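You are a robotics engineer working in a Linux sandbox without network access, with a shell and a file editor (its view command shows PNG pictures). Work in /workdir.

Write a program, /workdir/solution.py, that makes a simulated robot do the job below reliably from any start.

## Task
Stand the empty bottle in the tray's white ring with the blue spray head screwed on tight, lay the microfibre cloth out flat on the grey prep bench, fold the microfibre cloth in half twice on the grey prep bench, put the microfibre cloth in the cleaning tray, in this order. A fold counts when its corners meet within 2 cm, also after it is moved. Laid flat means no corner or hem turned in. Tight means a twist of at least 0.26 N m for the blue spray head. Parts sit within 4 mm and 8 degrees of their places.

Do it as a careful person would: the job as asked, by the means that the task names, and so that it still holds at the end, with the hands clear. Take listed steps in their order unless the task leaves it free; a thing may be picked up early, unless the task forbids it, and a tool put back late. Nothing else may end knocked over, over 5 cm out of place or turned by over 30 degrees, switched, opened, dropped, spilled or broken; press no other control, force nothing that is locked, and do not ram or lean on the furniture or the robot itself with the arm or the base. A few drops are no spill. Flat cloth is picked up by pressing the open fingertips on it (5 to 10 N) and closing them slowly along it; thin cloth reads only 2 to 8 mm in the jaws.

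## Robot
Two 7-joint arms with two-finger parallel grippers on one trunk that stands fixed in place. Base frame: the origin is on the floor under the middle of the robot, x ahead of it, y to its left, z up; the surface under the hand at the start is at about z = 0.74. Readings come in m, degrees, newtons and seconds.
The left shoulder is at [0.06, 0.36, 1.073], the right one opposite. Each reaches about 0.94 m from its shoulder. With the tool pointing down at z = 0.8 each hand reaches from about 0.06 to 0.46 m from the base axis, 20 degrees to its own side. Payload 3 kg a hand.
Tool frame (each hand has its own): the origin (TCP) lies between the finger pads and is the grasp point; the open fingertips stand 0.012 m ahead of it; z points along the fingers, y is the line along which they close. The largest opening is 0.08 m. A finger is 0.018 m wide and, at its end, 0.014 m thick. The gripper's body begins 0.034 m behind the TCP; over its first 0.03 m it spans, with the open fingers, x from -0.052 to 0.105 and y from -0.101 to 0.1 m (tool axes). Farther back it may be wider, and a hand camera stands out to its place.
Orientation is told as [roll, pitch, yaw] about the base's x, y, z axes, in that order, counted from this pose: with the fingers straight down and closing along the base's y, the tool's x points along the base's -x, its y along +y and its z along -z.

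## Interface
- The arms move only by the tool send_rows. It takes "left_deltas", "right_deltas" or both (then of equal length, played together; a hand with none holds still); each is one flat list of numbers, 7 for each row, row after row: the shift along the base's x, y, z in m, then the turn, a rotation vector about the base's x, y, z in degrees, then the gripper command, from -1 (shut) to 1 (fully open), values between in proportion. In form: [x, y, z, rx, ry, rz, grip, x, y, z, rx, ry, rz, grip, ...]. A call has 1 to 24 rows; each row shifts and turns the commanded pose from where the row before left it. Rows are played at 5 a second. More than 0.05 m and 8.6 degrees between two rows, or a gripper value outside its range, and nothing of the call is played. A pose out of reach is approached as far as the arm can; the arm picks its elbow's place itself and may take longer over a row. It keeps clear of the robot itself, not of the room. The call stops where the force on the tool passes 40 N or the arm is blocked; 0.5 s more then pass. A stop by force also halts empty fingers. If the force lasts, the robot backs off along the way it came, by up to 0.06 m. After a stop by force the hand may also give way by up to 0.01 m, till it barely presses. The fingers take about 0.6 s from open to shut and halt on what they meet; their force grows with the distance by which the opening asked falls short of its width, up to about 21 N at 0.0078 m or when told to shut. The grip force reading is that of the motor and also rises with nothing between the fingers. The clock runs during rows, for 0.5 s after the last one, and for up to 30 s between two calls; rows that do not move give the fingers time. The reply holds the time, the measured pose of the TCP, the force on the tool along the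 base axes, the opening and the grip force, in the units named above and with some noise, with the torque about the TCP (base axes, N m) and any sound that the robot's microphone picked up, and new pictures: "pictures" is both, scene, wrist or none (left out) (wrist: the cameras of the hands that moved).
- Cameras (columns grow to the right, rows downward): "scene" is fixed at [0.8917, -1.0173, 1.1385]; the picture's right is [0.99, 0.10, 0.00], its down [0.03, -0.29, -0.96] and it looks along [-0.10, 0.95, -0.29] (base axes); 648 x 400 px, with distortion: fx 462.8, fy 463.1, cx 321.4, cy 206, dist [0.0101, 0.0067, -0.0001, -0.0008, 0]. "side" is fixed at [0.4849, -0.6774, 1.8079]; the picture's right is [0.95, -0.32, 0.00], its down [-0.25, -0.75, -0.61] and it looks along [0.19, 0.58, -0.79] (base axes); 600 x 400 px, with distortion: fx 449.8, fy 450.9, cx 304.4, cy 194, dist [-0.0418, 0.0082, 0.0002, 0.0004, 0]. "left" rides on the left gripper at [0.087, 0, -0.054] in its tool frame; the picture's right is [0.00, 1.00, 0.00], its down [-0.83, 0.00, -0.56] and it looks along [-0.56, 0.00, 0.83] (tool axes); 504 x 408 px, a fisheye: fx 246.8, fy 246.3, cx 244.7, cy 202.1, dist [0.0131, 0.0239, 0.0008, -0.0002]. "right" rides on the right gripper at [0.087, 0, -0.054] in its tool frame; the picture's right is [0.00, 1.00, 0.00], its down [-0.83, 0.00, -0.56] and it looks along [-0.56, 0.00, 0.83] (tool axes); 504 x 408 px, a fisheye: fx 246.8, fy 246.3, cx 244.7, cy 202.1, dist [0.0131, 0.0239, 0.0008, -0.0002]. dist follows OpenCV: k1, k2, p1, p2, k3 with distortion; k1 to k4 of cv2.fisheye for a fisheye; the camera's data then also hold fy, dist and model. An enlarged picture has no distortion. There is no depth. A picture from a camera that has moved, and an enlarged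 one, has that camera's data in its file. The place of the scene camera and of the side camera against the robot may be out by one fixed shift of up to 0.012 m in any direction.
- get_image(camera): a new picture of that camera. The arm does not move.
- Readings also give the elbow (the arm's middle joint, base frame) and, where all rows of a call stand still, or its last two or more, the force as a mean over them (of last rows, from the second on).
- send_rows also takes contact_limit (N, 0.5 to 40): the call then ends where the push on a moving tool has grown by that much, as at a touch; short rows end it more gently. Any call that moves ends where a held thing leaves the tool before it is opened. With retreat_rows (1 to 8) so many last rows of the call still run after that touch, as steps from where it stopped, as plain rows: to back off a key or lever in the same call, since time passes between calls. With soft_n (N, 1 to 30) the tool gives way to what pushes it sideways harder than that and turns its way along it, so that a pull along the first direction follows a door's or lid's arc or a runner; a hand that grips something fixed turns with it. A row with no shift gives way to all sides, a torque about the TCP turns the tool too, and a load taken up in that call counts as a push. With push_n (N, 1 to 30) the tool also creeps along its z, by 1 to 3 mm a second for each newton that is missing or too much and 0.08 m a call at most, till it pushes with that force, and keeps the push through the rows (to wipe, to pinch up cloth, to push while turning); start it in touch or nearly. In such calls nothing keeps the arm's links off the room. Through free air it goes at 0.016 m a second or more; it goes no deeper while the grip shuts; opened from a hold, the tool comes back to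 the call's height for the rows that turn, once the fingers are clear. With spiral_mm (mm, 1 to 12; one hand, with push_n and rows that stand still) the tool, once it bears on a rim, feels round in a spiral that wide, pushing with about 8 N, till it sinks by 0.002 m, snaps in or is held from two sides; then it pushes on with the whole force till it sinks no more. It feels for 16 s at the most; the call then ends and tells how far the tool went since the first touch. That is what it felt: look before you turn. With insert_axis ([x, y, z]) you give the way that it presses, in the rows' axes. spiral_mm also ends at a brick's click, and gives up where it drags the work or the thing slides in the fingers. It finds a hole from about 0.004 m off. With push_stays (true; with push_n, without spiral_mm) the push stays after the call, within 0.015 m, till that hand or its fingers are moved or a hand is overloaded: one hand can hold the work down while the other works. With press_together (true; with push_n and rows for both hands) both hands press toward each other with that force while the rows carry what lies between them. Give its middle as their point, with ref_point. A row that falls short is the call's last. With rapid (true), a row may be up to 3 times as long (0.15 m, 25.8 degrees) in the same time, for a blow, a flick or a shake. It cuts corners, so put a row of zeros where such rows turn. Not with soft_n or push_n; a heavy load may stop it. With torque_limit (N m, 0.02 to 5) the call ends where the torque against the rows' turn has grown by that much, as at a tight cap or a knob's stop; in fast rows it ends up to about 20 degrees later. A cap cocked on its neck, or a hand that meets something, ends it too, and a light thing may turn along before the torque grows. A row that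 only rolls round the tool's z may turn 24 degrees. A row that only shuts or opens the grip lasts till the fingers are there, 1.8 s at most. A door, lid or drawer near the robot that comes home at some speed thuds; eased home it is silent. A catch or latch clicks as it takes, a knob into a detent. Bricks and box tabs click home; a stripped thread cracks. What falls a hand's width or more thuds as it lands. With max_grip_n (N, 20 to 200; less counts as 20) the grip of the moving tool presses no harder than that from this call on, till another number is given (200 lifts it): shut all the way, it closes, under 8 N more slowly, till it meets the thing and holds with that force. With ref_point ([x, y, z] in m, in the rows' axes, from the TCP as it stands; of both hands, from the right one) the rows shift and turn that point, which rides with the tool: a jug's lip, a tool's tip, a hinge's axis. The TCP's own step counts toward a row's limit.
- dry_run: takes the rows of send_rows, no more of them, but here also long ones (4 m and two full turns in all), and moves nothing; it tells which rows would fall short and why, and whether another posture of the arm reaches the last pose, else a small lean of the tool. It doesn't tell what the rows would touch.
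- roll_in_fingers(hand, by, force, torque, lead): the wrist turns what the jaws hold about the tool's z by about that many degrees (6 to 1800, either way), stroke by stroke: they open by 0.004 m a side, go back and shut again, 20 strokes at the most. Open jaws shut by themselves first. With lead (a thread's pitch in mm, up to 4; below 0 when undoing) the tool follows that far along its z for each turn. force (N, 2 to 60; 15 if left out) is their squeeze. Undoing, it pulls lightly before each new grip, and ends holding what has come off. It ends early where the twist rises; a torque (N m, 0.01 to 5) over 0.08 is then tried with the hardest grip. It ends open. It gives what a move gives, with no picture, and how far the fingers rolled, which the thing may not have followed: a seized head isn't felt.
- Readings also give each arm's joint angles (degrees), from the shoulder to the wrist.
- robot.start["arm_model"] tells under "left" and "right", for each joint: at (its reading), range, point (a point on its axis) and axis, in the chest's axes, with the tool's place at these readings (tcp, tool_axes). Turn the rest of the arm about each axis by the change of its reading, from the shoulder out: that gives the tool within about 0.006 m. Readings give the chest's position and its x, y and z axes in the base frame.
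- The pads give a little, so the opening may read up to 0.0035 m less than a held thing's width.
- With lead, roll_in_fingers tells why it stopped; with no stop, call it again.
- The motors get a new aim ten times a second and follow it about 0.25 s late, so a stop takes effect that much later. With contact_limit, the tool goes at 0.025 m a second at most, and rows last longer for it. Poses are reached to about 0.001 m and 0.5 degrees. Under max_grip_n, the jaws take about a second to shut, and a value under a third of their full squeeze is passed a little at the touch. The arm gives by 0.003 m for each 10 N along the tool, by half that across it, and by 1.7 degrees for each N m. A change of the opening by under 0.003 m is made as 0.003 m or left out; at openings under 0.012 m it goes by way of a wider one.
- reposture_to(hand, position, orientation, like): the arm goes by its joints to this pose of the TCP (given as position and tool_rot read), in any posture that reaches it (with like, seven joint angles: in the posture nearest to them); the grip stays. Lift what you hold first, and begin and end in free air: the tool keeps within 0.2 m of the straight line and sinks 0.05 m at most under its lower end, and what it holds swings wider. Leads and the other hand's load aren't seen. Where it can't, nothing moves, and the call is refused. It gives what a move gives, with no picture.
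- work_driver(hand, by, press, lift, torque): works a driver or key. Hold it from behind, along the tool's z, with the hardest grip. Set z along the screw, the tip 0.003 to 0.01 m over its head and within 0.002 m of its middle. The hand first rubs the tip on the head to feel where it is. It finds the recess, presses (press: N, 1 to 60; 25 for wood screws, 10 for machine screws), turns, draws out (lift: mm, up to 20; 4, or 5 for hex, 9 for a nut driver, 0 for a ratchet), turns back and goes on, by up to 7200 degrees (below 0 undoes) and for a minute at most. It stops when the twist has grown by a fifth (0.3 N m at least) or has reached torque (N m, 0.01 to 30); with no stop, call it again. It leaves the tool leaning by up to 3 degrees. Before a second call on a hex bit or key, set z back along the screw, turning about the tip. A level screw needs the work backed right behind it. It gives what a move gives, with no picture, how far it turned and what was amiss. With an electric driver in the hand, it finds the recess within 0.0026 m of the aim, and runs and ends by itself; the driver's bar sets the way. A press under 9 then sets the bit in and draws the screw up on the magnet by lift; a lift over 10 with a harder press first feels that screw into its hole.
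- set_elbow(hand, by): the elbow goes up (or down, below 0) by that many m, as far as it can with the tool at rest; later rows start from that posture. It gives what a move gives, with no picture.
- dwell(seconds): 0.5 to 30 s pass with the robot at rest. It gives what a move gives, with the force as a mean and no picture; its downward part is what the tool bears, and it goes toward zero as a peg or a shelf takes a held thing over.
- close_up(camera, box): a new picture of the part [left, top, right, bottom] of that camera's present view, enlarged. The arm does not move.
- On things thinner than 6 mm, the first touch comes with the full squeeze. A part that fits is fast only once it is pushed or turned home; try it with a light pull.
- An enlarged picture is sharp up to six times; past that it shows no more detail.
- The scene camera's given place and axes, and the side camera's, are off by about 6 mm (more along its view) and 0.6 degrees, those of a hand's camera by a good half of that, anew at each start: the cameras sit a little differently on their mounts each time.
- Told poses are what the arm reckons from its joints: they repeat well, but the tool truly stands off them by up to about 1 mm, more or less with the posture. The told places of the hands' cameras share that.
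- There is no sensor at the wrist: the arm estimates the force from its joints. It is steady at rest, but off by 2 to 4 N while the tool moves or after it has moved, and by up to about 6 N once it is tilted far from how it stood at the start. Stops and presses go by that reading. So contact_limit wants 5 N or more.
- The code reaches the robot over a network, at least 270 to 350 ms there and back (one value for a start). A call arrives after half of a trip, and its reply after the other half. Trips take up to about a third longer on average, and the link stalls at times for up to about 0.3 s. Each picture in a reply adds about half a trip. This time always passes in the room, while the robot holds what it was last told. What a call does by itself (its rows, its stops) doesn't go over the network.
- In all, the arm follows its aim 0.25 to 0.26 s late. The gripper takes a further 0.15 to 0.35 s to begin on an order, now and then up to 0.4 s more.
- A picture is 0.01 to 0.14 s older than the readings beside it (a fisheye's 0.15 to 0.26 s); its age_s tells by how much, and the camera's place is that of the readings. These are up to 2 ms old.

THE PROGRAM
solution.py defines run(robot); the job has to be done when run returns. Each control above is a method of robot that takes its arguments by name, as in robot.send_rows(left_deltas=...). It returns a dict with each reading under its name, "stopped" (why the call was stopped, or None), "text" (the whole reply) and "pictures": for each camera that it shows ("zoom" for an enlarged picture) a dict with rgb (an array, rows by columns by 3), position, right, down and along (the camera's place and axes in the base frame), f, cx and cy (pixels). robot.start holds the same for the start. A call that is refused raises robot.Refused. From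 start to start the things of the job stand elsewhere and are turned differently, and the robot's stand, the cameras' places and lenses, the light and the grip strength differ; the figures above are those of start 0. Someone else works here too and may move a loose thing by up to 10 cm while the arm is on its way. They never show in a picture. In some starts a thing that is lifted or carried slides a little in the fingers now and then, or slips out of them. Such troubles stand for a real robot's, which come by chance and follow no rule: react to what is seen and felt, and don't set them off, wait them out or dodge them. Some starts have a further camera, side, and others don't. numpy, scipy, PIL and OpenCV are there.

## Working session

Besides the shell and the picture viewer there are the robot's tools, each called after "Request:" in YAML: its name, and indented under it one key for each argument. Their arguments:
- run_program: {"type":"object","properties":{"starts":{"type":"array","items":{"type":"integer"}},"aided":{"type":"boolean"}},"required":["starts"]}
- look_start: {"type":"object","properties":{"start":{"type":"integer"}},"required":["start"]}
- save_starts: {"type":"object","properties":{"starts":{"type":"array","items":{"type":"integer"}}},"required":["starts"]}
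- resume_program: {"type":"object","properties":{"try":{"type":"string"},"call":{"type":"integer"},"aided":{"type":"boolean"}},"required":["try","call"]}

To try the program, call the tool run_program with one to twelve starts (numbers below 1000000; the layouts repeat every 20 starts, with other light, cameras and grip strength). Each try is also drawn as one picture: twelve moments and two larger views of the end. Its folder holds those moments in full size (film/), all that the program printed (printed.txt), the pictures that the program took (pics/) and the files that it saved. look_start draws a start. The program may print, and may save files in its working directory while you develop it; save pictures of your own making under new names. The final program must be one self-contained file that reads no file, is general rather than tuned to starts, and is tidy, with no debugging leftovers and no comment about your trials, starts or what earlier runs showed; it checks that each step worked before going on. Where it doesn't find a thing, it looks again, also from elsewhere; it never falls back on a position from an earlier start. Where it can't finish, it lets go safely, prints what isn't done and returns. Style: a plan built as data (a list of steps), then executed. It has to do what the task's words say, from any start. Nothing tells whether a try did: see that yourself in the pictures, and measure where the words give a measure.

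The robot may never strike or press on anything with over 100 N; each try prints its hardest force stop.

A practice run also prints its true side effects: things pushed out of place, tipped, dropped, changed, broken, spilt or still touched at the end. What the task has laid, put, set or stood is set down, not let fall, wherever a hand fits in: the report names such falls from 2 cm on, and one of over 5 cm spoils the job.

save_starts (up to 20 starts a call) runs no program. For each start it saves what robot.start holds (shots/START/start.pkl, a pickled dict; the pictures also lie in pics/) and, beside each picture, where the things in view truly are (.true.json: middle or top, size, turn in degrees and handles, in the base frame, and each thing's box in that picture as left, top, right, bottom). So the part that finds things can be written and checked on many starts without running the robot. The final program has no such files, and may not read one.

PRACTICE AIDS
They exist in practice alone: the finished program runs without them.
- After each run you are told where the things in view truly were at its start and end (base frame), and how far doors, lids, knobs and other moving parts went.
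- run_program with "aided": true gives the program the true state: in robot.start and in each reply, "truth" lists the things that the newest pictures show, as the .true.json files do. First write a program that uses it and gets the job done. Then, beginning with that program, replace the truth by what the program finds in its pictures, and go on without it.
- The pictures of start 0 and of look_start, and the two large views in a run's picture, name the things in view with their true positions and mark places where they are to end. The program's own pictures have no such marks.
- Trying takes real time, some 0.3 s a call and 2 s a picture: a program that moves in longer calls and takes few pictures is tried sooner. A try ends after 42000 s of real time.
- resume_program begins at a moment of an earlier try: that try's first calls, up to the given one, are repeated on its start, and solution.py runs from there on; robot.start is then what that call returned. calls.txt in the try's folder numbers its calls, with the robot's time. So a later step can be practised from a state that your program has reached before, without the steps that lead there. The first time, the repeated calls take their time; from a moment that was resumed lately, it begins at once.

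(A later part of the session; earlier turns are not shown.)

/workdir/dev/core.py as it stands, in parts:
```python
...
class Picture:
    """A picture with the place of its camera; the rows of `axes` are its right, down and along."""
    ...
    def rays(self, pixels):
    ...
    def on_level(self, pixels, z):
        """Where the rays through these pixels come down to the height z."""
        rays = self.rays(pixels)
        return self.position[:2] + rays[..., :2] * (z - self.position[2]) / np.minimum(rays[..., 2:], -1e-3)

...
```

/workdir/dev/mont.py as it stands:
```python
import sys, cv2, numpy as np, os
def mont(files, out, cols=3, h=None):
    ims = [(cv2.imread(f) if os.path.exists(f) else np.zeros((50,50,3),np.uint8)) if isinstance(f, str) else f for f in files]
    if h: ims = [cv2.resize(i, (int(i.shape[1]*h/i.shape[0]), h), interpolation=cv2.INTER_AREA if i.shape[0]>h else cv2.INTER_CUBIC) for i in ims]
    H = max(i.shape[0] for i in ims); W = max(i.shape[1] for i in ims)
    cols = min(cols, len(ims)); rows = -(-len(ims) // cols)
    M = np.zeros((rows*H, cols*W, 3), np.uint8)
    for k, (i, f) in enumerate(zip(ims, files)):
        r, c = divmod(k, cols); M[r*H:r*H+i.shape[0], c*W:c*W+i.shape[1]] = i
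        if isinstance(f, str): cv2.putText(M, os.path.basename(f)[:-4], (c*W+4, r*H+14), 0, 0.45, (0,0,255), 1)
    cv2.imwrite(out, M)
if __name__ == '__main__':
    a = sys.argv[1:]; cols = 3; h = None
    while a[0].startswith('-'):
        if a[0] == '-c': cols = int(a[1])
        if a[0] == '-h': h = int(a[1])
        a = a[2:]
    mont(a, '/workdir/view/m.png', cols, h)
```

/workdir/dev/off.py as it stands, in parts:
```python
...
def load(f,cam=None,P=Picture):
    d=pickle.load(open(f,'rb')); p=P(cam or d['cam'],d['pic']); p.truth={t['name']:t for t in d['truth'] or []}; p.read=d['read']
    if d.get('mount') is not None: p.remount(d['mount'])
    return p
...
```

```bash
cd /workdir; cat src/d_bottle.py; cat dev/build.py dev/rep.py dev/ed.py; ls runs | tail -14
```

```text
# ---------------------------------------------------------------- looking round

# Pairs of places from which the left and the right hand look over the bench, with their pitch and yaw.
OUTLOOKS = [(([0.42, 0.36, 1.15], 13, 0), ([0.48, -0.10, 1.15], 6, 0)),
            (([0.55, 0.22, 1.15], 6, -20), ([0.42, -0.28, 1.15], 13, 15)),
            (([0.52, 0.50, 1.13], 6, 0), ([0.56, 0.02, 1.12], 0, 20)),
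            (([0.60, 0.34, 1.12], 10, -80), ([0.62, -0.24, 1.12], 0, 10))]


class Job:
    """The robot and what it has found out so far."""

    def __init__(self, robot):
        self.body = Body(robot)
        self.edge = self.tray = self.ring = None
        self.head = self.bottle = self.stand = None
        self.cloth = None
        self.lays_by_hem = 0
        self.carried = {}


def parked(job, hand):
    """Where a hand waits out of the other's way."""
    if hand == 'right':
        return To(np.array([0.43, -0.36, 1.08]), pointing_down(30), OPEN)
    return To(np.array([0.43, job.tray.middle[1] + 0.1 if job.tray else 0.48, 1.08]), pointing_down(-30), OPEN)


def travel_alone(job, **goals):
    """As `Body.travel`, while a hand that has no goal and carries nothing makes room."""
    for hand in HANDS:
        job.body.raise_elbow(hand)
    job.body.travel(**{hand: goals.get(hand) or parked(job, hand) for hand in HANDS if hand in goals or hand not in job.carried})


def search(job, what, find):
    """Looks over the bench from one pair of places after another until `find` makes something of the pictures."""
    pictures = []
    for outlook in OUTLOOKS:
        job.body.travel(**{hand: To(np.array(place), tool_frame(0, pitch, yaw), OPEN)
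                           for hand, (place, pitch, yaw) in zip(HANDS, outlook)})
        pictures = [job.body.picture(camera) for camera in job.body.cameras] + [p for p in pictures if p.fisheye]
        found = find(pictures)
        if all(item is not None for item in found):
            return found
    raise Trouble(f'{what} cannot be found')


def bench_edge_among(pictures):
    found = [edge for picture in pictures if picture.fisheye and (edge := bench_edge_in(picture))]
    return np.median(found) if found else None


def tray_among(pictures):
    return max(filter(None, (tray_in(picture) for picture in pictures if picture.fisheye)), key=lambda tray: tray.score, default=None)


def see_tray(job):
    """Looks down on the tray, and on the bottle if that stands in it. Returns the picture."""
    for _ in range(3):
        near = job.tray.middle
        travel_alone(job, left=overlooking('left', near - [0.02, 0.03], 0.4, -80))
        picture = job.body.picture('left')
        job.tray = tray_in(picture) or search(job, 'the tray', lambda pictures: [tray_among(pictures)])[0]
        if distance(job.tray.middle, near) < 0.04:
            break
    else:
        raise Trouble('the tray does not stay in its place')
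    if bottle := job.body.posts.get('bottle'):
        heads = [place[:2] for place, _ in heads_in(picture, bottle.top - 0.013) if distance(place[:2], job.tray.middle) < 0.17]
        if not heads:
            raise Trouble('the bottle does not stand in the tray')
        job.body.posts['bottle'] = bottle._replace(place=heads[0])
    return picture


def sight(job, hand, what, find, colour, near):
    """Finds a coloured thing near its last place with a hand's camera, and takes its outline from a close-up."""
    wide = job.body.picture(hand)
    found = [(distance(place[:2], near[:2]), place, outline) for place, outline in find(wide)]
    gap, place, outline = min(found, key=lambda item: item[0], default=(1.0, None, None))
    close = job.body.picture(hand, wide.box_round(outline)) if gap < 0.14 else None
    outlines = blobs(colour(close.rgb), 2000, 11) if close else []
    if not outlines:
        raise Trouble(f'{what} is not where it was')
    return place, Sighting(close, outlines[0])


def sight_head(job, hand, near):
    return sight(job, hand, 'the spray head', lambda picture: heads_in(picture, near[2]), blue, near)


def see_head(job, hand, guess, height_doubt):
    """The pose of the head from one close-up, its lean being that of the guess."""
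    place, sighting = sight_head(job, hand, guess)
    pose, left_over = fit_head([sighting], [*place[:2], *guess[2:5]], height_doubt, 0)
    if left_over > 0.003:
        raise Trouble('the spray head does not stand upright')
    return pose


def see_bottle(job, near, foot=BENCH, height_doubt=0.0005, colour=pale_yellow):
    """The place of the upright bottle's foot, from its label as the left hand sees it."""
    middle = foot + (LABEL_LOW + LABEL_HIGH) / 2
    place, sighting = sight(job, 'left', 'the bottle', lambda picture: labels_in(picture, middle, colour), colour, near)
    pose, left_over = fit_pose([sighting], label_misfit, [*place[:2], foot, 0, 0, 0], [0.02, 0.02, height_doubt, 0, 0, 0])
    if left_over > 0.003:
        raise Trouble('the bottle does not stand upright')
    return pose[:3]


def sight_ring(job, near, within):
    wide = job.body.picture('left')
    middle = ring_in(wide, near, within)
    if middle is None:
        raise Trouble('the ring is not where it was')
    close = job.body.picture('left', wide.box_round(wide.pixels(circle(0.031, RING_TOP) + at(middle, 0))))
    return middle, Sighting(close, ring_rim(close, middle))


def fit_ring(sightings, middle, mount=None):
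    pose, left_over = fit_pose(sightings, ring_misfit, [*middle, RING_TOP, 0, 0, 0], [0.02, 0.02, 0.0005, 0, 0, 0], mount)
    if left_over > 0.001:
        raise Trouble('the pictures of the ring disagree')
    return pose[:2]


def find_tray(job):
    """Views of the ring from three sides give both its place and the true seat of the left camera."""
    body = job.body
    job.edge, job.tray = search(job, 'the tray', lambda pictures: (bench_edge_among(pictures), tray_among(pictures)))
    middle = ring_in(see_tray(job), job.tray.middle, 0.2)
    if middle is None:
        raise Trouble('the ring is not to be seen')
    sightings = []
    for turn, z in ((-110, 1.02), (0, 0.87), (110, 0.95)):
        body.travel(left=To(at(middle, z), pointing_down(middle_yaw('left', middle) + turn)))
        middle, sighting = sight_ring(job, middle, 0.14)
        sightings.append(sighting)
    job.ring = fit_ring(sightings, middle, body.mounts['left'])


def find_parts(job):
    """Views of the head from three sides give both its pose and the true seat of the right camera."""
    body = job.body
    head, bottle = search(job, 'the bottle or its head', lambda pictures: (
        agreed_place(pictures, lambda picture: heads_in(picture, HEAD_IN_STAND)), agreed_place(pictures, labels_in)))
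    job.bottle = bottle[:2]
    on_bottle = distance(head[:2], job.bottle) < 0.04
    head, sightings = at(head, HEAD_ON_NECK if on_bottle else HEAD_IN_STAND), []
    for turn, z in ((-100, 1.04), (100, 0.98), (0, 1.0)):
        travel_alone(job, right=leaning('right', at(head, z), middle_yaw('right', head) + turn))
        place, sighting = sight_head(job, 'right', head)
        head = at(place, head[2])
        sightings.append(sighting)
    if job.head is None:
        job.head, left_over = fit_head(sightings, [*head, 0, 0], 0.001, 0, body.mounts['right'])
    else:
        job.head, left_over = fit_head(sightings, [*head, 0, 0], 0.008, 3)
    if left_over > 0.001:
        raise Trouble('the pictures of the spray head disagree')
    if not on_bottle:
        note_stand(job)


def note_stand(job):
    job.stand = (job.head[:3] - 0.1 * pose_frame(job.head)[:, 2])[:2]
    job.body.posts['stand'] = Post(job.stand, STAND_RADIUS, STAND_TOP)


# ---------------------------------------------------------------- the bottle

SIDE_GRIP = frame_from(np.array([0.0, -1.0, -0.05]), UP)
SIDE_GRIP_HEIGHT = BENCH + 0.075
BOTTLE_WIDTHS, HEAD_WIDTHS = (0.040, 0.050), (0.016, 0.023)
TUBE_CLEAR = HEAD_ON_NECK + TUBE_LENGTH - 0.02
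TIGHT, TIGHT_ENOUGH = 0.5, 0.36


def grip(job, hand, what, widths):
    job.body.move(**{hand: [To(opening=SHUT)]})
    job.carried[hand] = what
    check_grip(job, hand, widths)


def check_grip(job, hand, widths):
    if not widths[0] < job.body.width(hand) < widths[1]:
        raise Trouble(f'the {hand} hand has no proper hold of the {job.carried[hand]}')


def hold_bottle(job):
    """The left hand takes the bottle from the side and keeps it on the bench, within the right hand's reach."""
    body = job.body
    body.travel(left=To(at(job.bottle + [0, 0.2], CRUISE), pointing_down(-30), OPEN))
    body.move(left=[To(at(job.bottle + [0, 0.2], 0.93), SIDE_GRIP), wait(1)])
    job.bottle = see_bottle(job, job.bottle)[:2]
    gap = 0.11
    for _ in range(6):
        place = at(job.bottle + [0, gap], SIDE_GRIP_HEIGHT)
        back = max(place[1], body.aim('left')[0][1])
        body.move(left=[To([place[0], back, body.aim('left')[0][2]]), To(place), wait(1)], step=0.03)
        before, job.bottle = job.bottle, see_bottle(job, job.bottle)[:2]
        stayed = distance(before, job.bottle) < 0.008
        if stayed and gap < 0.1:
            break
        gap = 0.06 if stayed else 0.11
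    else:
        raise Trouble('the bottle does not stay in its place')
    body.move(left=[To(at(job.bottle + [0, 0.002], SIDE_GRIP_HEIGHT)), wait(1)], step=0.015)
    grip(job, 'left', 'bottle', BOTTLE_WIDTHS)
    offset = job.bottle - SHOULDER['right']
    if np.linalg.norm(offset) > 0.745:
        shift = np.array([np.sqrt(max(0.73 ** 2 - offset[1] ** 2, 0.4 ** 2)) - offset[0], 0, 0])
        here = body.aim('left')[0]
        body.move(left=[To(here + 0.008 * UP, rows=2), To(here + shift + 0.008 * UP), To(here + shift, rows=3), wait(1)],
                  step=0.02)
        check_grip(job, 'left', BOTTLE_WIDTHS)
        job.bottle = job.bottle + shift[:2]


def take_head(job, hand):
    """Grips the standing head from above by its flat sides, after a last look from close by."""
    body = job.body

    def grasp(rise, yaw):
        lean = turned([*job.head[3:5], 0])
        return To(job.head[:3] + rise * lean[:, 2], lean @ pointing_down(nearest_turn(job.head[5], yaw, 180)))

    for _ in range(4):
        body.travel(**{hand: grasp(0.05, middle_yaw(hand, job.head))._replace(opening=OPEN)})
        before, job.head = job.head, see_head(job, hand, job.head, 0.003)
        if distance(before[:2], job.head[:2]) < 0.004 and abs(nearest_turn(before[5] - job.head[5], 0)) < 8:
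            break
    else:
        raise Trouble('the spray head does not stay in its place')
    body.move(step=0.014, **{hand: [grasp(0.04, body.yaw(hand))._replace(opening=0.05), grasp(0, body.yaw(hand)), wait(1)]})
    grip(job, hand, 'spray head', HEAD_WIDTHS)


def head_in_hand(job, own_axes):
    """The pose of the held head as the right hand's camera shows it, counted from the tool in these axes."""
    body = job.body
    check_grip(job, 'right', HEAD_WIDTHS)
    place, frame = body.place('right'), body.frame('right') @ own_axes
    wide = body.picture('right').counted_from(place, frame)
    close = body.picture('right', wide.box_round(wide.pixels(HEAD_HULL))).counted_from(place, frame)
    outlines = blobs(blue(close.rgb), 2000, 11)
    if not outlines:
        raise Trouble('the spray head is not in the hand')
    sighting = Sighting(close, np.concatenate([outlines[0], head_front(close)]))
    return fit_pose([sighting], head_misfit, np.zeros(6), [0.004, 0.001, 0.004, 0, 5, 1])[0]


def lower_to_touch(job, hand, place, force):
    """Goes slowly to a place; tells whether something was met on the way."""
    stop = job.body.move(**{hand: To(place)}, step=0.005, contact_limit=force, may_stop=True)
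    if stop and 'force' not in stop:
        raise Trouble(stop)
    return bool(stop)


def set_head_on_neck(job):
    """Draws the head out of its stand and feeds its dip tube into the neck, allowing for a slide in the fingers."""
    body = job.body
    if distance(job.head[:2], job.bottle) < 0.04:
        take_head(job, 'right')
        return
    take_head(job, 'right')
    note_stand(job)
    own_axes, frame = np.round(body.frame('right').T @ pose_frame(job.head)), pointing_down(body.yaw('right'))
    as_gripped = head_in_hand(job, own_axes)
    body.move(right=[To(at(job.stand, job.head[2] + 0.02), frame, step=0.01), To(at(job.stand, TUBE_CLEAR)),
                     To(at(job.bottle, TUBE_CLEAR)), wait(1)], step=0.03)
    slide = head_in_hand(job, own_axes) - as_gripped
    if np.linalg.norm(slide[:3]) < 0.0025 and abs(slide[4]) < 3.5:
        slide = np.zeros(6)
    for lean in slide[4] + np.array([0, 2.5, -2.5, 5, -5]):
        righting = turned(frame @ own_axes @ [0, -lean, 0])
        offset = -righting @ frame @ own_axes @ (slide[:3] * [1, 0, 1])
        body.move(right=[To(at(body.place('right'), TUBE_CLEAR + offset[2])),
                         To(at(job.bottle, TUBE_CLEAR) + offset, righting @ frame), wait(1)], step=0.03)
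        lower_to_touch(job, 'right', at(job.bottle, HEAD_ON_NECK - 0.012) + offset, 7)
        check_grip(job, 'right', HEAD_WIDTHS)
        if body.place('right')[2] - offset[2] < HEAD_ON_NECK + 0.025:
            break
    else:
        raise Trouble('the dip tube does not go into the neck')
    job.head[:5] = *job.bottle, body.place('right')[2] - offset[2], 0, 0
    if lean or offset.any() or job.head[2] > HEAD_ON_NECK + 0.011:
        body.move(right=[To(opening=0.05, rows=5), To(body.place('right') + 0.05 * UP)], step=0.015)
        take_head(job, 'right')


def twist(job):
    """The torque between the head and the bottle, as both arms feel it."""
    return (job.body.readings['right_torque'][2] - job.body.readings['left_torque'][2]) / 2


def turn_head(job, by, **options):
    frame = job.body.aim('right')[1]
    return job.body.move(right=[To(frame=turned([0, 0, by * part]) @ frame) for part in (0.5, 1)], turn=15, **options)


def cinch(job, idle_twist):
    """Turns on in small steps until the twist is well over what is asked, or a grip gives. Returns the greatest."""
    width, greatest = job.body.width('right'), 0.0
    for _ in range(8):
        job.body.move(right=[To(frame=turned([0, 0, -4]) @ job.body.aim('right')[1])])
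        greatest = max(greatest, twist(job) - idle_twist)
        if greatest > TIGHT or job.body.width('right') > width + 0.0008:
            break
    return greatest


def grip_half_a_turn_back(job):
    body = job.body
    place = at(job.bottle, np.clip(body.place('right')[2], HEAD_SCREWED, HEAD_ON_NECK))
    body.move(right=[To(opening=0.045, rows=4), To(place + 0.04 * UP, rows=2), wait(2),
                     To(frame=pointing_down(body.yaw('right') + 180)), wait(3), To(place, rows=4), wait(2)], turn=20)
    grip(job, 'right', 'spray head', HEAD_WIDTHS)


def screw_head_tight(job):
    body = job.body
    last_yaw, idle_twists = middle_yaw('right', job.bottle) - 90, []
    for _ in range(9):
        check_grip(job, 'left', BOTTLE_WIDTHS)
        check_grip(job, 'right', HEAD_WIDTHS)
        if body.yaw('right') < last_yaw + 20:
            grip_half_a_turn_back(job)
        stop = turn_head(job, last_yaw - body.yaw('right'), push_n=4, torque_limit=0.3, may_stop=True)
        if not stop:
            idle_twists.append(twist(job))
        elif 'torque' not in stop:
            raise Trouble(stop)
        elif body.place('right')[2] > HEAD_SCREWED + 0.0045:
            turn_head(job, 40, push_n=4, may_stop=True)
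        elif cinch(job, np.mean(idle_twists or [0.0])) > TIGHT_ENOUGH:
            break
    else:
        raise Trouble('the spray head does not come tight')
    yaw = body.yaw('right')
    job.head = np.array([*job.bottle, HEAD_SCREWED, 0, 0, yaw])
    body.move(right=[To(frame=pointing_down(yaw + 3)), To(opening=OPEN, rows=5), To(job.head[:3] + 0.07 * UP)], step=0.03)
    del job.carried['right']
    release_bottle(job)


def release_bottle(job):
    """Once the right hand has made room, the left one opens, backs away and turns to point down again."""
    body = job.body
    body.travel(right=parked(job, 'right'))
    place = body.place('left')
    job.carried.pop('left', None)
    body.move(left=[To(opening=OPEN, rows=6), To(place + [0, 0.04, 0], step=0.015), To(place + [0, 0.11, 0]),
                    To(at(place + [0, 0.15, 0], CRUISE)), To(frame=pointing_down(-45))])


def stand_in_ring(job):
    """The left hand carries the bottle by its head, sights the ring once more and feels the foot into it."""
    body = job.body
    near, job.head = job.head, None
    if near is None:
        near, = search(job, 'the bottle', lambda pictures: [agreed_place(pictures, lambda one: heads_in(one, HEAD_SCREWED))])
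    body.travel(left=To(at(near, CRUISE), pointing_down(-30), OPEN))
    job.head = see_head(job, 'left', [*near[:2], HEAD_SCREWED, 0, 0], 0.003)
    take_head(job, 'left')
    start, job.head = body.place('left'), None
    tall, rise = HEAD_SCREWED - BENCH, TRAY_RIM + 0.012 - BENCH
    body.move(left=[To(start + rise * UP, step=0.01), To(at(job.ring + [0, -0.08], start[2] + rise), pointing_down(0)),
                    wait(2)], step=0.03)
    check_grip(job, 'left', HEAD_WIDTHS)
    middle, sighting = sight_ring(job, job.ring, 0.14)
    job.ring = fit_ring([sighting], middle)
    foot = see_bottle(job, body.place('left'), body.place('left')[2] - tall, 0.005, yellow)
    righting = np.degrees(np.cross(unit(body.place('left') - foot - LABEL_LOW * UP), UP))
    frame = turned(righting * (np.linalg.norm(righting) > 1.5)) @ body.aim('left')[1]
    tall = body.place('left')[2] - foot[2]
    level, seated = TRAY_RIM + 0.012 + tall, BENCH + 0.004 + tall
    for nudge in [(0, 0)] + [size * way for size in (0.004, 0.008) for way in DIRECTIONS[::9]]:
        body.move(left=[To(at(body.place('left'), level)), To(at(job.ring + nudge, level), frame), wait(1)], step=0.02)
        lower_to_touch(job, 'left', at(job.ring + nudge, seated - 0.012), 6)
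        check_grip(job, 'left', HEAD_WIDTHS)
        if body.place('left')[2] < seated + 0.01:
            break
    else:
        raise Trouble('the bottle does not go into the ring')
    body.move(left=[To(opening=0.05, rows=5), To(at(body.place('left'), CRUISE), opening=OPEN), wait(1)], step=0.015)
    del job.carried['left']
    job.head = see_head(job, 'left', [*job.ring, HEAD_SCREWED + 0.004, 0, 0], 0.003)
    if distance(job.head[:2], job.ring) > 0.008 or job.head[2] > HEAD_SCREWED + 0.012:
        raise Trouble('the bottle does not stand in the ring')
    body.posts['bottle'] = Post(job.ring, 0.04, job.head[2] + 0.013)
    see_tray(job)
import sys, glob
parts=[open(f).read() for f in sorted(glob.glob('/workdir/src/[a-z]_*.py'))]
open('/workdir/dev/core.py','w').write(''.join(parts))
if len(sys.argv)>1:
    open('/workdir/solution.py','w').write(''.join(parts)+''.join(open(f).read() for f in sys.argv[1:] if f!='clean'))
import sys,glob,re
# short report of a run: troubles, step times, printed
for d in sorted(glob.glob('/workdir/runs/%03d_start*'%int(sys.argv[1])),key=lambda s:int(s.split('start')[-1])):
    L=open(d+'/log.txt').read().split('\n'); t='0'; out=[]
    for l in L:
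        if l[:1].isdigit(): t=l.split()[0]
        if l.startswith('!!'): out.append('%s:%s'%(t,l[11:90]))
    print(d.split('/')[-1],t,*out,sep=' | ')
A,B,C,D,E_,F=['/workdir/src/'+n for n in ('a_geom.py','b_see.py','c_body.py','d_bottle.py','e_cloth.py','f_plan.py')]
def sub(path, old, new, count=1):
    s=open(path).read(); assert old in s, (path, old[:70]); open(path,'w').write(s.replace(old,new,count))
def between(path, start, end, new):
    s=open(path).read(); a=s.index(start); b=s.index(end,a+1) if end else len(s); open(path,'w').write(s[:a]+new+s[b:])
031_start142
031_start143
032_start144
032_start145
032_start146
032_start147
032_start148
032_start149
032_start150
032_start151
032_start152
032_start153
032_start154
032_start155
```

```bash
cd /workdir; head -20 runs/032_start145/log.txt; head -12 runs/032_start145/calls.txt | cut -c1-400; cat runs/032_start145/printed.txt | head; cat dev/fast.py; cat dev/stage.py; ls runs/032_start145 runs/032_start145/pics | head -40
```

```text
== find the tray and its ring
1 search/go L(586 316 1102) y0 w79.9 R(654 -162 1091) y0 w79.9 T-0.17/0.10 b(541 63 822) y-113 t0 h(586 -81 844) y-94 t0 the right wrist leant on something, up to 28 N stops so far: 1 stopped in row 2 (right hand): the arm was blocked (hand on something outside); the commanded pose is now the measured one
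!! Trouble('stopped in row 2 (right hand): the arm was blocked (hand on something outside); the commanded pose is now the measured one')
3 let_go L(587 316 1100) y0 w79.9 R(655 -162 1090) y0 w79.9 T-0.01/0.03 b(541 63 822) y-113 t0 h(586 -81 844) y-94 t0 the right wrist leant on something, up to 15 N stops so far: 1
5 let_go L(587 316 1100) y0 w79.9 R(655 -162 1090) y0 w79.9 T-0.02/0.02 b(541 63 822) y-113 t0 h(586 -81 844) y-94 t0 stops so far: 1
6 let_go L(586 316 1147) y0 w79.9 R(655 -162 1090) y0 w79.9 T-0.10/0.03 b(541 63 822) y-113 t0 h(586 -81 844) y-94 t0 stops so far: 1
7 let_go L(586 316 1147) y0 w79.9 R(654 -162 1091) y0 w79.9 T-0.06/0.15 b(541 63 822) y-113 t0 h(586 -81 844) y-94 t0 the right wrist leant on something, up to 28 N stops so far: 2 stopped in row 2 (right hand): the arm was blocked (hand on something outside); the commanded pose is now the measured one
8 let_go L(586 316 1147) y0 w79.9 R(654 -162 1091) y0 w79.9 T-0.07/0.15 b(541 63 822) y-113 t0 h(586 -81 844) y-94 t0 stops so far: 2
10 let_go L(586 316 1147) y0 w79.9 R(654 -162 1091) y0 w79.9 T-0.07/0.14 b(541 63 822) y-113 t0 h(586 -81 844) y-94 t0 stops so far: 2
== find the tray and its ring
11 search/go L(586 317 1147) y0 w79.9 R(651 -163 1091) y0 w79.9 T-0.05/0.04 b(541 63 822) y-113 t0 h(586 -81 844) y-94 t0 the right wrist leant on something, up to 37 N hardest press of base, trunk or arm so far: 32 N stops so far: 3 stopped in row 2 (right hand): the arm was blocked (hand on something outside); the commanded pose is now the measured one
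!! Trouble('stopped in row 2 (right hand): the arm was blocked (hand on something outside); the commanded pose is now the measured one')
12 let_go L(586 316 1147) y0 w79.9 R(651 -163 1091) y0 w79.9 T-0.06/0.05 b(541 63 822) y-113 t0 h(586 -81 844) y-94 t0 hardest press of base, trunk or arm so far: 32 N stops so far: 3
14 let_go L(586 316 1147) y0 w79.9 R(651 -163 1091) y0 w79.9 T-0.05/0.04 b(541 63 822) y-113 t0 h(586 -81 844) y-94 t0 hardest press of base, trunk or arm so far: 32 N stops so far: 3
16 let_go L(586 316 1197) y0 w79.9 R(651 -163 1091) y0 w79.9 T-0.01/0.04 b(541 63 822) y-113 t0 h(586 -81 844) y-94 t0 hardest press of base, trunk or arm so far: 32 N stops so far: 3
17 let_go L(586 316 1197) y0 w79.9 R(650 -164 1091) y0 w79.9 T-0.03/0.05 b(541 63 822) y-113 t0 h(586 -81 844) y-94 t0 the right wrist leant on something, up to 20 N hardest press of base, trunk or arm so far: 32 N stops so far: 4 stopped in row 2 (right hand): the arm was blocked (hand on something outside); the commanded pose is now the measured one
18 let_go L(586 316 1197) y0 w79.9 R(650 -164 1091) y0 w79.9 T-0.03/0.05 b(541 63 822) y-113 t0 h(586 -81 844) y-94 t0 hardest press of base, trunk or arm so far: 32 N stops so far: 4
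19 let_go L(586 316 1197) y0 w79.9 R(650 -164 1091) y0 w79.9 T-0.04/0.06 b(541 63 822) y-113 t0 h(586 -81 844) y-94 t0 hardest press of base, trunk or arm so far: 32 N stops so far: 4
== find the tray and its ring
20 search/go L(586 316 1197) y0 w79.9 R(649 -164 1091) y0 w79.9 T-0.03/-0.02 b(541 63 822) y-113 t0 h(586 -81 844) y-94 t0 the right wrist leant on something, up to 28 N hardest press of base, trunk or arm so far: 32 N stops so far: 5 stopped in row 2 (right hand): the arm was blocked (hand on something outside); the commanded pose is now the measured one
1 1.1 s send_rows
2 3.0 s send_rows
3 4.8 s send_rows
4 6.3 s send_rows
5 7.4 s send_rows
6 8.5 s send_rows
7 9.5 s send_rows
8 10.6 s send_rows
9 12.4 s send_rows
10 14.3 s send_rows
11 15.7 s send_rows
12 16.8 s send_rows
Could not find the tray and its ring: stopped in row 2 (right hand): the arm was blocked (hand on something outside); the commanded pose is now the measured one
Could not find the tray and its ring: stopped in row 2 (right hand): the arm was blocked (hand on something outside); the commanded pose is now the measured one
Could not find the tray and its ring: stopped in row 2 (right hand): the arm was blocked (hand on something outside); the commanded pose is now the measured one
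Could not find the tray and its ring: stopped in row 2 (right hand): the arm was blocked (hand on something outside); the commanded pose is now the measured one
Not done: find the tray and its ring; find the bottle and the spray head; quick; lay the cloth out flat; fold the cloth in half; fold the cloth in half again; put the cloth in the tray; take the hands clear

# ================= short preamble: head and bottle are put away by the true state
def _quick(job):
    b = job.body; _state(b)
    bottle = np.array(_truth['empty spray bottle']['centre'][:2]); head = np.array(_truth['blue spray head']['centre'][:2])
    yaw = yaw_of('right', job.head[:3], pointing_down(nearest_turn(job.head[5], middle_yaw('right', job.head), 180)))
    if distance(head, job.stand) > 0.015: raise Trouble('moved')
    b.move(right=[To(job.head[:3] + 0.06 * UP, pointing_down(yaw), 0.05), wait(1), To(job.head[:3], step=0.02), wait(1), To(opening=SHUT, rows=5),
                  To(at(job.stand, TUBE_CLEAR + 0.01), step=0.03), To([0.62, job.stand[1] - 0.36, TUBE_CLEAR]), To(opening=OPEN, rows=3)], may_stop=True)
    travel_alone(job, left=To(at(bottle, 1.0), pointing_down(-30), OPEN)); b.picture('left'); _state(b)
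    bottle = np.array(_truth['empty spray bottle']['centre'][:2])
    b.move(left=[To(at(bottle, 0.96)), To(at(bottle, 0.893), step=0.02), wait(1), To(opening=SHUT, rows=5), To(at(bottle, 0.94)),
                 To(at(job.ring, 0.94), step=0.04), wait(2), To(at(job.ring, 0.901), step=0.012), To(opening=OPEN, rows=4), To(at(job.ring, 1.0))], may_stop=True)
    b.posts['bottle'] = Post(job.ring, 0.04, 0.945)
_see_tray = see_tray
def see_tray(job):
    post = job.body.posts.pop('bottle', None)
    try: return _see_tray(job)
    finally:
        if post: job.body.posts['bottle'] = post
PLAN[2:6] = [Step('quick', _quick, PLAN[1].do, 3)]
import sys,re,numpy as np
# stage.py run-dir from-pattern : corner offsets from the lowest corner, line by line
for d in sys.argv[2:]:
    L=open('/workdir/runs/%s/log.txt'%d).read().split('\n'); on=False; order=None; print('---',d)
    for l in L:
        if re.search(sys.argv[1],l): on=True
        if not on: continue
        m=re.findall(r'\((-?\d+) (-?\d+) (-?\d+)\)',l)
        if l.startswith('##'): print(l[:110])
        if len(m)==6 and l[0].isdigit() and ' b(' not in l:
            c=np.array(m[2:],int)
            if order is None: order=np.argsort(c[:,2])
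            c=c[order]; print(l.split()[0],l.split()[1].split('/')[-1][:14],'L',*m[0],re.search(r'w[\d.]+',l).group(),'|',c[0],*['(%d %d %d)'%(*(x-c[0])[:2],x[2]) for x in c[1:]],re.search(r'top\d+',l).group())
runs/032_start145:
calls.txt
film
film.png
log.txt
pics
printed.txt
solution.py

runs/032_start145/pics:
000_left.json
000_left.png
000_right.json
000_right.png
000_scene.json
000_scene.png
000_side.json
000_side.png
```

View /workdir/runs/032_start145/pics/000_scene.png

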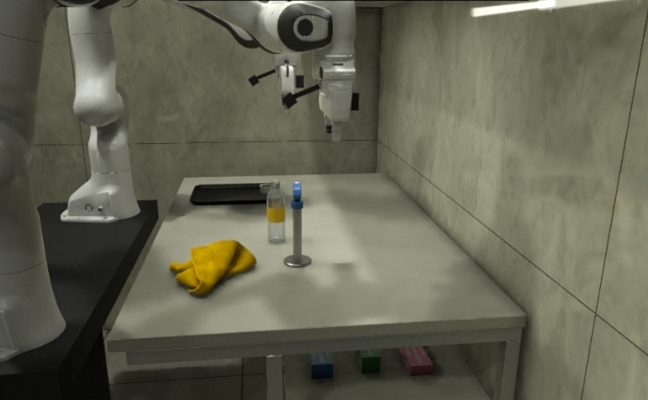

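View /workdir/runs/032_start145/pics/000_side.png

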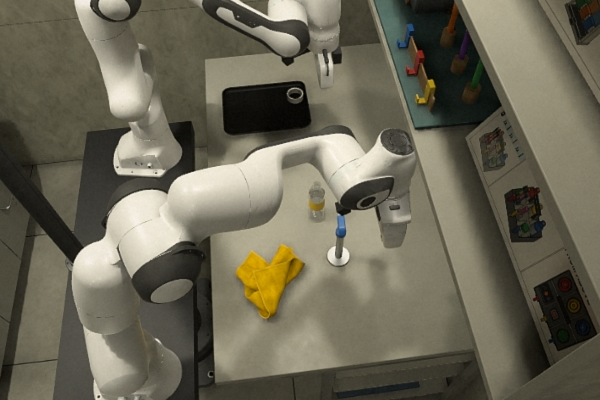

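```bash
cd /workdir; cat runs/032_start145/pics/000_scene.json; echo; cat runs/032_start145/pics/000_side.json; echo; grep -l "leant\|blocked" runs/*/log.txt | head -30; python - <<'E'
import pickle,glob
for f in sorted(glob.glob('shots/*/start.pkl'),key=lambda s:int(s.split('/')[1])):
    s=pickle.load(open(f,'rb')); print(f.split('/')[1], s['left_position'], s['right_position'], s['pictures']['scene']['position'], s['pictures'].get('side',{}).get('position'))
E
```

```text
{"position": [0.4929, -1.3022, 1.2582], "right": [0.9915, -0.13, 0.0], "down": [-0.0373, -0.2845, -0.958], "along": [0.1245, 0.9498, -0.2869], "f": 542.2, "cx": 321.4, "cy": 206.0, "fy": 542.6, "dist": [0.0101, 0.0067, -0.0001, -0.0008, 0], "model": "radial", "age_s": 0.037}
{"position": [0.41, -0.7464, 2.119], "right": [0.9923, -0.124, 0.0], "down": [-0.1036, -0.8289, -0.5497], "along": [0.0682, 0.5454, -0.8354], "f": 520.7, "cx": 304.4, "cy": 194.0, "fy": 522.1, "dist": [-0.0418, 0.0082, 0.0002, 0.0004, 0], "model": "radial", "age_s": 0.041}
runs/010_start6/log.txt
runs/024_start9/log.txt
runs/030_start128/log.txt
runs/031_start133/log.txt
runs/032_start145/log.txt
0 [0.6046, 0.3205, 1.1802] [0.4765, -0.2447, 1.1701] [ 0.8917 -1.0173  1.1385] [ 0.4849 -0.6774  1.8079]
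1 [0.6349, 0.2275, 1.1483] [0.6501, -0.2108, 1.0726] [ 0.5032 -1.3368  1.3311] [ 0.3428 -0.8317  2.091 ]
2 [0.5008, 0.2526, 1.102] [0.5611, -0.1608, 1.1143] [ 0.0728 -0.7775  1.1162] [ 0.5047 -0.5499  1.8236]
3 [0.5168, 0.3502, 1.1499] [0.5515, -0.1513, 1.1465] [ 0.9847 -0.873   1.379 ] [ 0.31   -1.4246  1.9538]
4 [0.5137, 0.2457, 1.0863] [0.563, -0.2758, 1.144] [ 0.2011 -0.9317  1.2212] [-0.102  -1.1421  2.2   ]
5 [0.5326, 0.3041, 1.1453] [0.5139, -0.1933, 1.1177] [ 0.801  -1.2464  1.4479] [ 0.2004 -0.7822  1.516 ]
6 [0.4516, 0.1772, 1.1062] [0.6174, -0.2998, 1.0886] [ 0.5101 -1.0213  1.1287] [ 0.4917 -1.1713  1.7112]
7 [0.4306, 0.313, 1.1218] [0.4114, -0.5903, 1.0863] [ 0.2251 -1.7733  1.3717] [ 0.4234 -0.6561  1.8744]
8 [0.4585, 0.1579, 1.1561] [0.5106, -0.185, 1.139] [ 0.1352 -1.2431  1.4558] [ 0.2681 -0.7109  1.7208]
9 [0.607, 0.275, 1.1105] [0.498, -0.2918, 1.1116] [ 0.5671 -1.0472  1.2482] [ 0.0379 -0.7659  1.5423]
10 [0.5136, 0.2115, 1.1181] [0.5669, -0.2679, 1.1214] [ 0.5392 -0.9958  1.3943] [ 0.0325 -0.7812  2.0492]
11 [0.5952, 0.1769, 1.1072] [0.5733, -0.2588, 1.094] [-0.0188 -0.8415  1.3446] [-0.4096 -1.0357  2.1498]
12 [0.5329, 0.3351, 1.1289] [0.542, -0.2205, 1.1772] [-0.0237 -0.7572  1.3723] [ 0.2848 -0.9946  1.9054]
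13 [0.5854, 0.2062, 1.0997] [0.5223, -0.303, 1.1611] [ 0.7586 -1.0128  1.3746] [ 0.0545 -0.7306  1.5975]
14 [0.5743, 0.3083, 1.0732] [0.4684, -0.1266, 1.1624] [ 0.3782 -0.9613  1.3546] [ 0.382  -1.5591  1.8665]
15 [0.5531, 0.2126, 1.1163] [0.4928, -0.2086, 1.1383] [ 0.8911 -1.3721  1.3254] [ 0.1656 -0.7644  1.6237]
16 [0.5655, 0.2892, 1.1129] [0.5487, -0.1536, 1.1254] [ 0.1791 -1.2747  1.1755] [ 0.6426 -1.423   2.0015]
17 [0.666, 0.2087, 1.0722] [0.4918, -0.2963, 1.0836] [ 0.8407 -0.9586  1.3916] [ 0.4934 -1.344   2.2094]
18 [0.5337, 0.2385, 1.15] [0.4935, -0.1826, 1.162] [ 0.1928 -0.9723  1.1208] [-0.1274 -0.7415  2.0014]
19 [0.5572, 0.3219, 1.152] [0.5109, -0.1595, 1.0899] [ 0.944  -1.198   1.4255] [0.0705 0.8481 1.8102]
```

```bash
cd /workdir; for f in runs/010_start6 runs/024_start9 runs/030_start128 runs/031_start133; do echo == $f; grep "leant\|blocked" $f/log.txt | cut -c1-420 | head -4; done; cat dev/kin.py | head -50; python dev/mont.py -c 4 -h 300 $(for i in 1 3 5 9 13 17 19 15; do echo shots/$i/pics/000_scene.png; done) 2>&1 | tail -1; ls shots/5 shots/5/pics
```

```text
== runs/010_start6
laid t 24.9 r [0.6282, 0.1379, 1.1226] F-4.1 w0.0038 ['right hand out of reach, approached as far as the arm can: row 7 (row ', 'the right wrist leant on something, up to 28 N', 'stops so far: 1', 'stopped in row 8 (right hand): the arm was blocked; the commanded pose'] ([[0.607, 0.144, 1.13], [0.596, 0.169, 0.836], [0.729, 0.11, 0.742], [0.656, 0.116, 0.903]], 0.18, 1.13)
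== runs/024_start9
332 find_parts/search L(570 138 1123) y-27 w80.0 R(547 -18 1125) y21 w80.0 T0.04/-0.22 b(559 -21 822) y-92 t0 h(564 -19 856) y-159 t0 the left wrist leant on something, up to 74 N stops so far: 3, the hardest at 51 N stopped in row 4 (left hand): the arm was blocked (hand on something outside); the commanded pose is now the measured one
!! Trouble('stopped in row 4 (left hand): the arm was blocked (hand on something outside); the commanded pose is now the measured one')
333 find_parts/search L(569 139 1123) y-27 w80.0 R(547 -16 1125) y21 w80.0 T-0.05/-0.05 b(559 -21 822) y-92 t0 h(564 -19 856) y-159 t0 the left wrist leant on something, up to 28 N stops so far: 4, the hardest at 51 N stopped in row 2 (left hand): the arm was blocked (hand on the other arm); the commanded pose is now the measured one
!! Trouble('stopped in row 2 (left hand): the arm was blocked (hand on the other arm); the commanded pose is now the measured one')
== runs/030_start128
436 pinch_cloth/close_on_cloth L(358 228 826) y-87 w39.8 R(362 59 830) y92 w39.8 (355 14 2) (689 29 3) (680 276 13) (347 270 2) 1.0 top13 stops so far: 1 stopped in row 3 (left hand): the arm was blocked (arm near the robot's body); the commanded pose is now the measured one
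!! Trouble("stopped in row 3 (left hand): the arm was blocked (arm near the robot's body); the commanded pose is now the measured one")
== runs/031_start133
404 let_go/lower_cloth L(513 111 899) y-90 w2.6 R(439 -16 900) y151 w3.1 (434 -13 171) (560 164 49) (345 230 25) (514 111 150) 0.32 top171 the left forearm leant on something, up to 124 N hardest press of base, trunk or arm so far: 122 N stops so far: 2, the hardest at 59 N stopped in row 4 (right hand): the arm was blocked (hand on the other arm); the commanded pose is now the measured one
409 let_go L(513 113 1000) y-91 w50.4 R(439 -15 1000) y152 w50.4 (533 -126 16) (603 199 2) (360 248 25) (622 72 2) 0.59 top25 the left forearm leant on something, up to 5 N hardest press of base, trunk or arm so far: 122 N stops so far: 2, the hardest at 59 N
import sys; sys.path.insert(0,'/workdir/dev')
from base import *
from scipy.optimize import least_squares
M = pickle.load(open('/workdir/shots/0/start.pkl','rb'))['arm_model']
CH = np.array([0,0,1.073])
def fk(h, q):
    m = M[h]; R = np.eye(3); t = np.zeros(3); pts = []
    for i in range(7):
        p = np.array(m['point'][i]); pts.append(R @ p + t + CH)
        Ri = rv(np.array(m['axis'][i]) / np.linalg.norm(m['axis'][i]) * (q[i] - m['at'][i]))
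        t = R @ (p - Ri @ p) + t; R = R @ Ri
    return R @ m['tcp'] + t + CH, R @ np.array(m['tool_axes']).T, np.array(pts)
def ik(h, p, R, q0, w=1e-3):
    lo, hi = np.array(M[h]['range']).T
    q0 = np.clip(q0, lo+1, hi-1)
    def f(q):
        a, b, _ = fk(h, q)
        return np.r_[(a - p) * 1000, Rot.from_matrix(b @ R.T).as_rotvec(degrees=True) * 3, w * (q - q0)]
    s = least_squares(f, q0, bounds=(lo, hi))
    return s.x, np.linalg.norm(s.fun[:6])
def frame(z, x):
    z = np.array(z, float); z /= np.linalg.norm(z); x = np.array(x, float); x -= z * (x @ z); x /= np.linalg.norm(x)
    return np.stack([x, np.cross(z, x), z], 1)
shots/5:
pics
start.pkl

shots/5/pics:
000_left.json
000_left.png
000_left.true.json
000_right.json
000_right.png
000_right.true.json
000_scene.json
000_scene.png
000_scene.true.json
000_side.json
000_side.png
000_side.true.json
```

View /workdir/view/m.png

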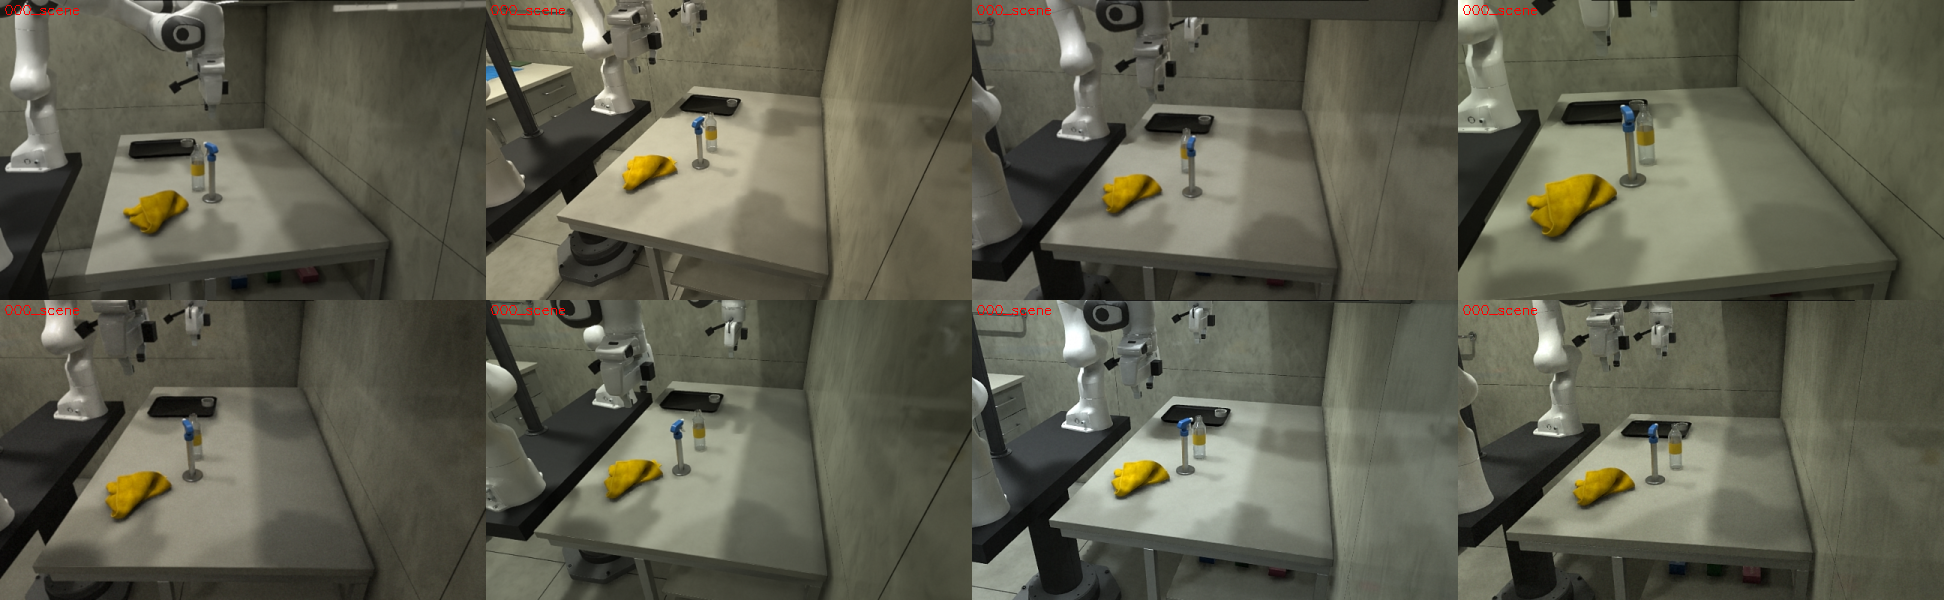

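```bash
cd /workdir; python dev/build.py; cat > /tmp/sh.py <<'E'
import sys; sys.path.insert(0,'/workdir/dev')
from core import *
import json, cv2, pickle
def P(path):
    d=json.load(open(path+'.json')); d['rgb']=cv2.imread(path+'.png')[:,:,::-1]; return Picture('x',d)
p=P('runs/032_start145/pics/000_side')
for z in (1.4,1.45,1.5,1.55): print(z, p.on_level(np.array([[368,0],[400,127],[485,400.]]),z).round(3).tolist())
print('bench', p.on_level(np.array([[207,60],[215,380],[470,352.]]),.74).round(3).tolist())
s=P('runs/032_start145/pics/000_scene')
print('back of bench', s.on_level(np.array([[381,174],[525,315.],[183,178]]),.74).round(3).tolist())
for pix in ([381,8],[355,8],[470,12],[640,2]):
    r=s.rays(np.array(pix,float)); 
    for y in (0.7,0.75): print(pix, y,(s.position+r*(y-s.position[1])/r[1]).round(3))
E
python /tmp/sh.py; python dev/mont.py -c 3 -h 400 runs/032_start145/pics/000_side.png shots/5/pics/000_scene.png shots/1/pics/000_side.png shots/17/pics/000_side.png shots/19/pics/000_side.png shots/3/pics/000_side.png
```

```text
1.4 [[0.671, 0.213], [0.658, -0.155], [0.666, -0.63]]
1.45 [[0.653, 0.146], [0.641, -0.196], [0.648, -0.638]]
1.5 [[0.635, 0.079], [0.624, -0.237], [0.63, -0.646]]
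1.55 [[0.617, 0.013], [0.607, -0.278], [0.612, -0.654]]
bench [[0.228, 0.809], [0.222, -0.386], [0.898, -0.399]]
back of bench [[1.023, 0.84], [1.022, -0.389], [0.217, 0.875]]
[381, 8] 0.7 [0.969 0.7   1.378]
[381, 8] 0.75 [0.98  0.75  1.381]
[355, 8] 0.7 [0.875 0.7   1.377]
[355, 8] 0.75 [0.884 0.75  1.38 ]
[470, 12] 0.7 [1.299 0.7   1.366]
[470, 12] 0.75 [1.319 0.75  1.369]
[640, 2] 0.7 [1.958 0.7   1.403]
[640, 2] 0.75 [1.995 0.75  1.407]
```

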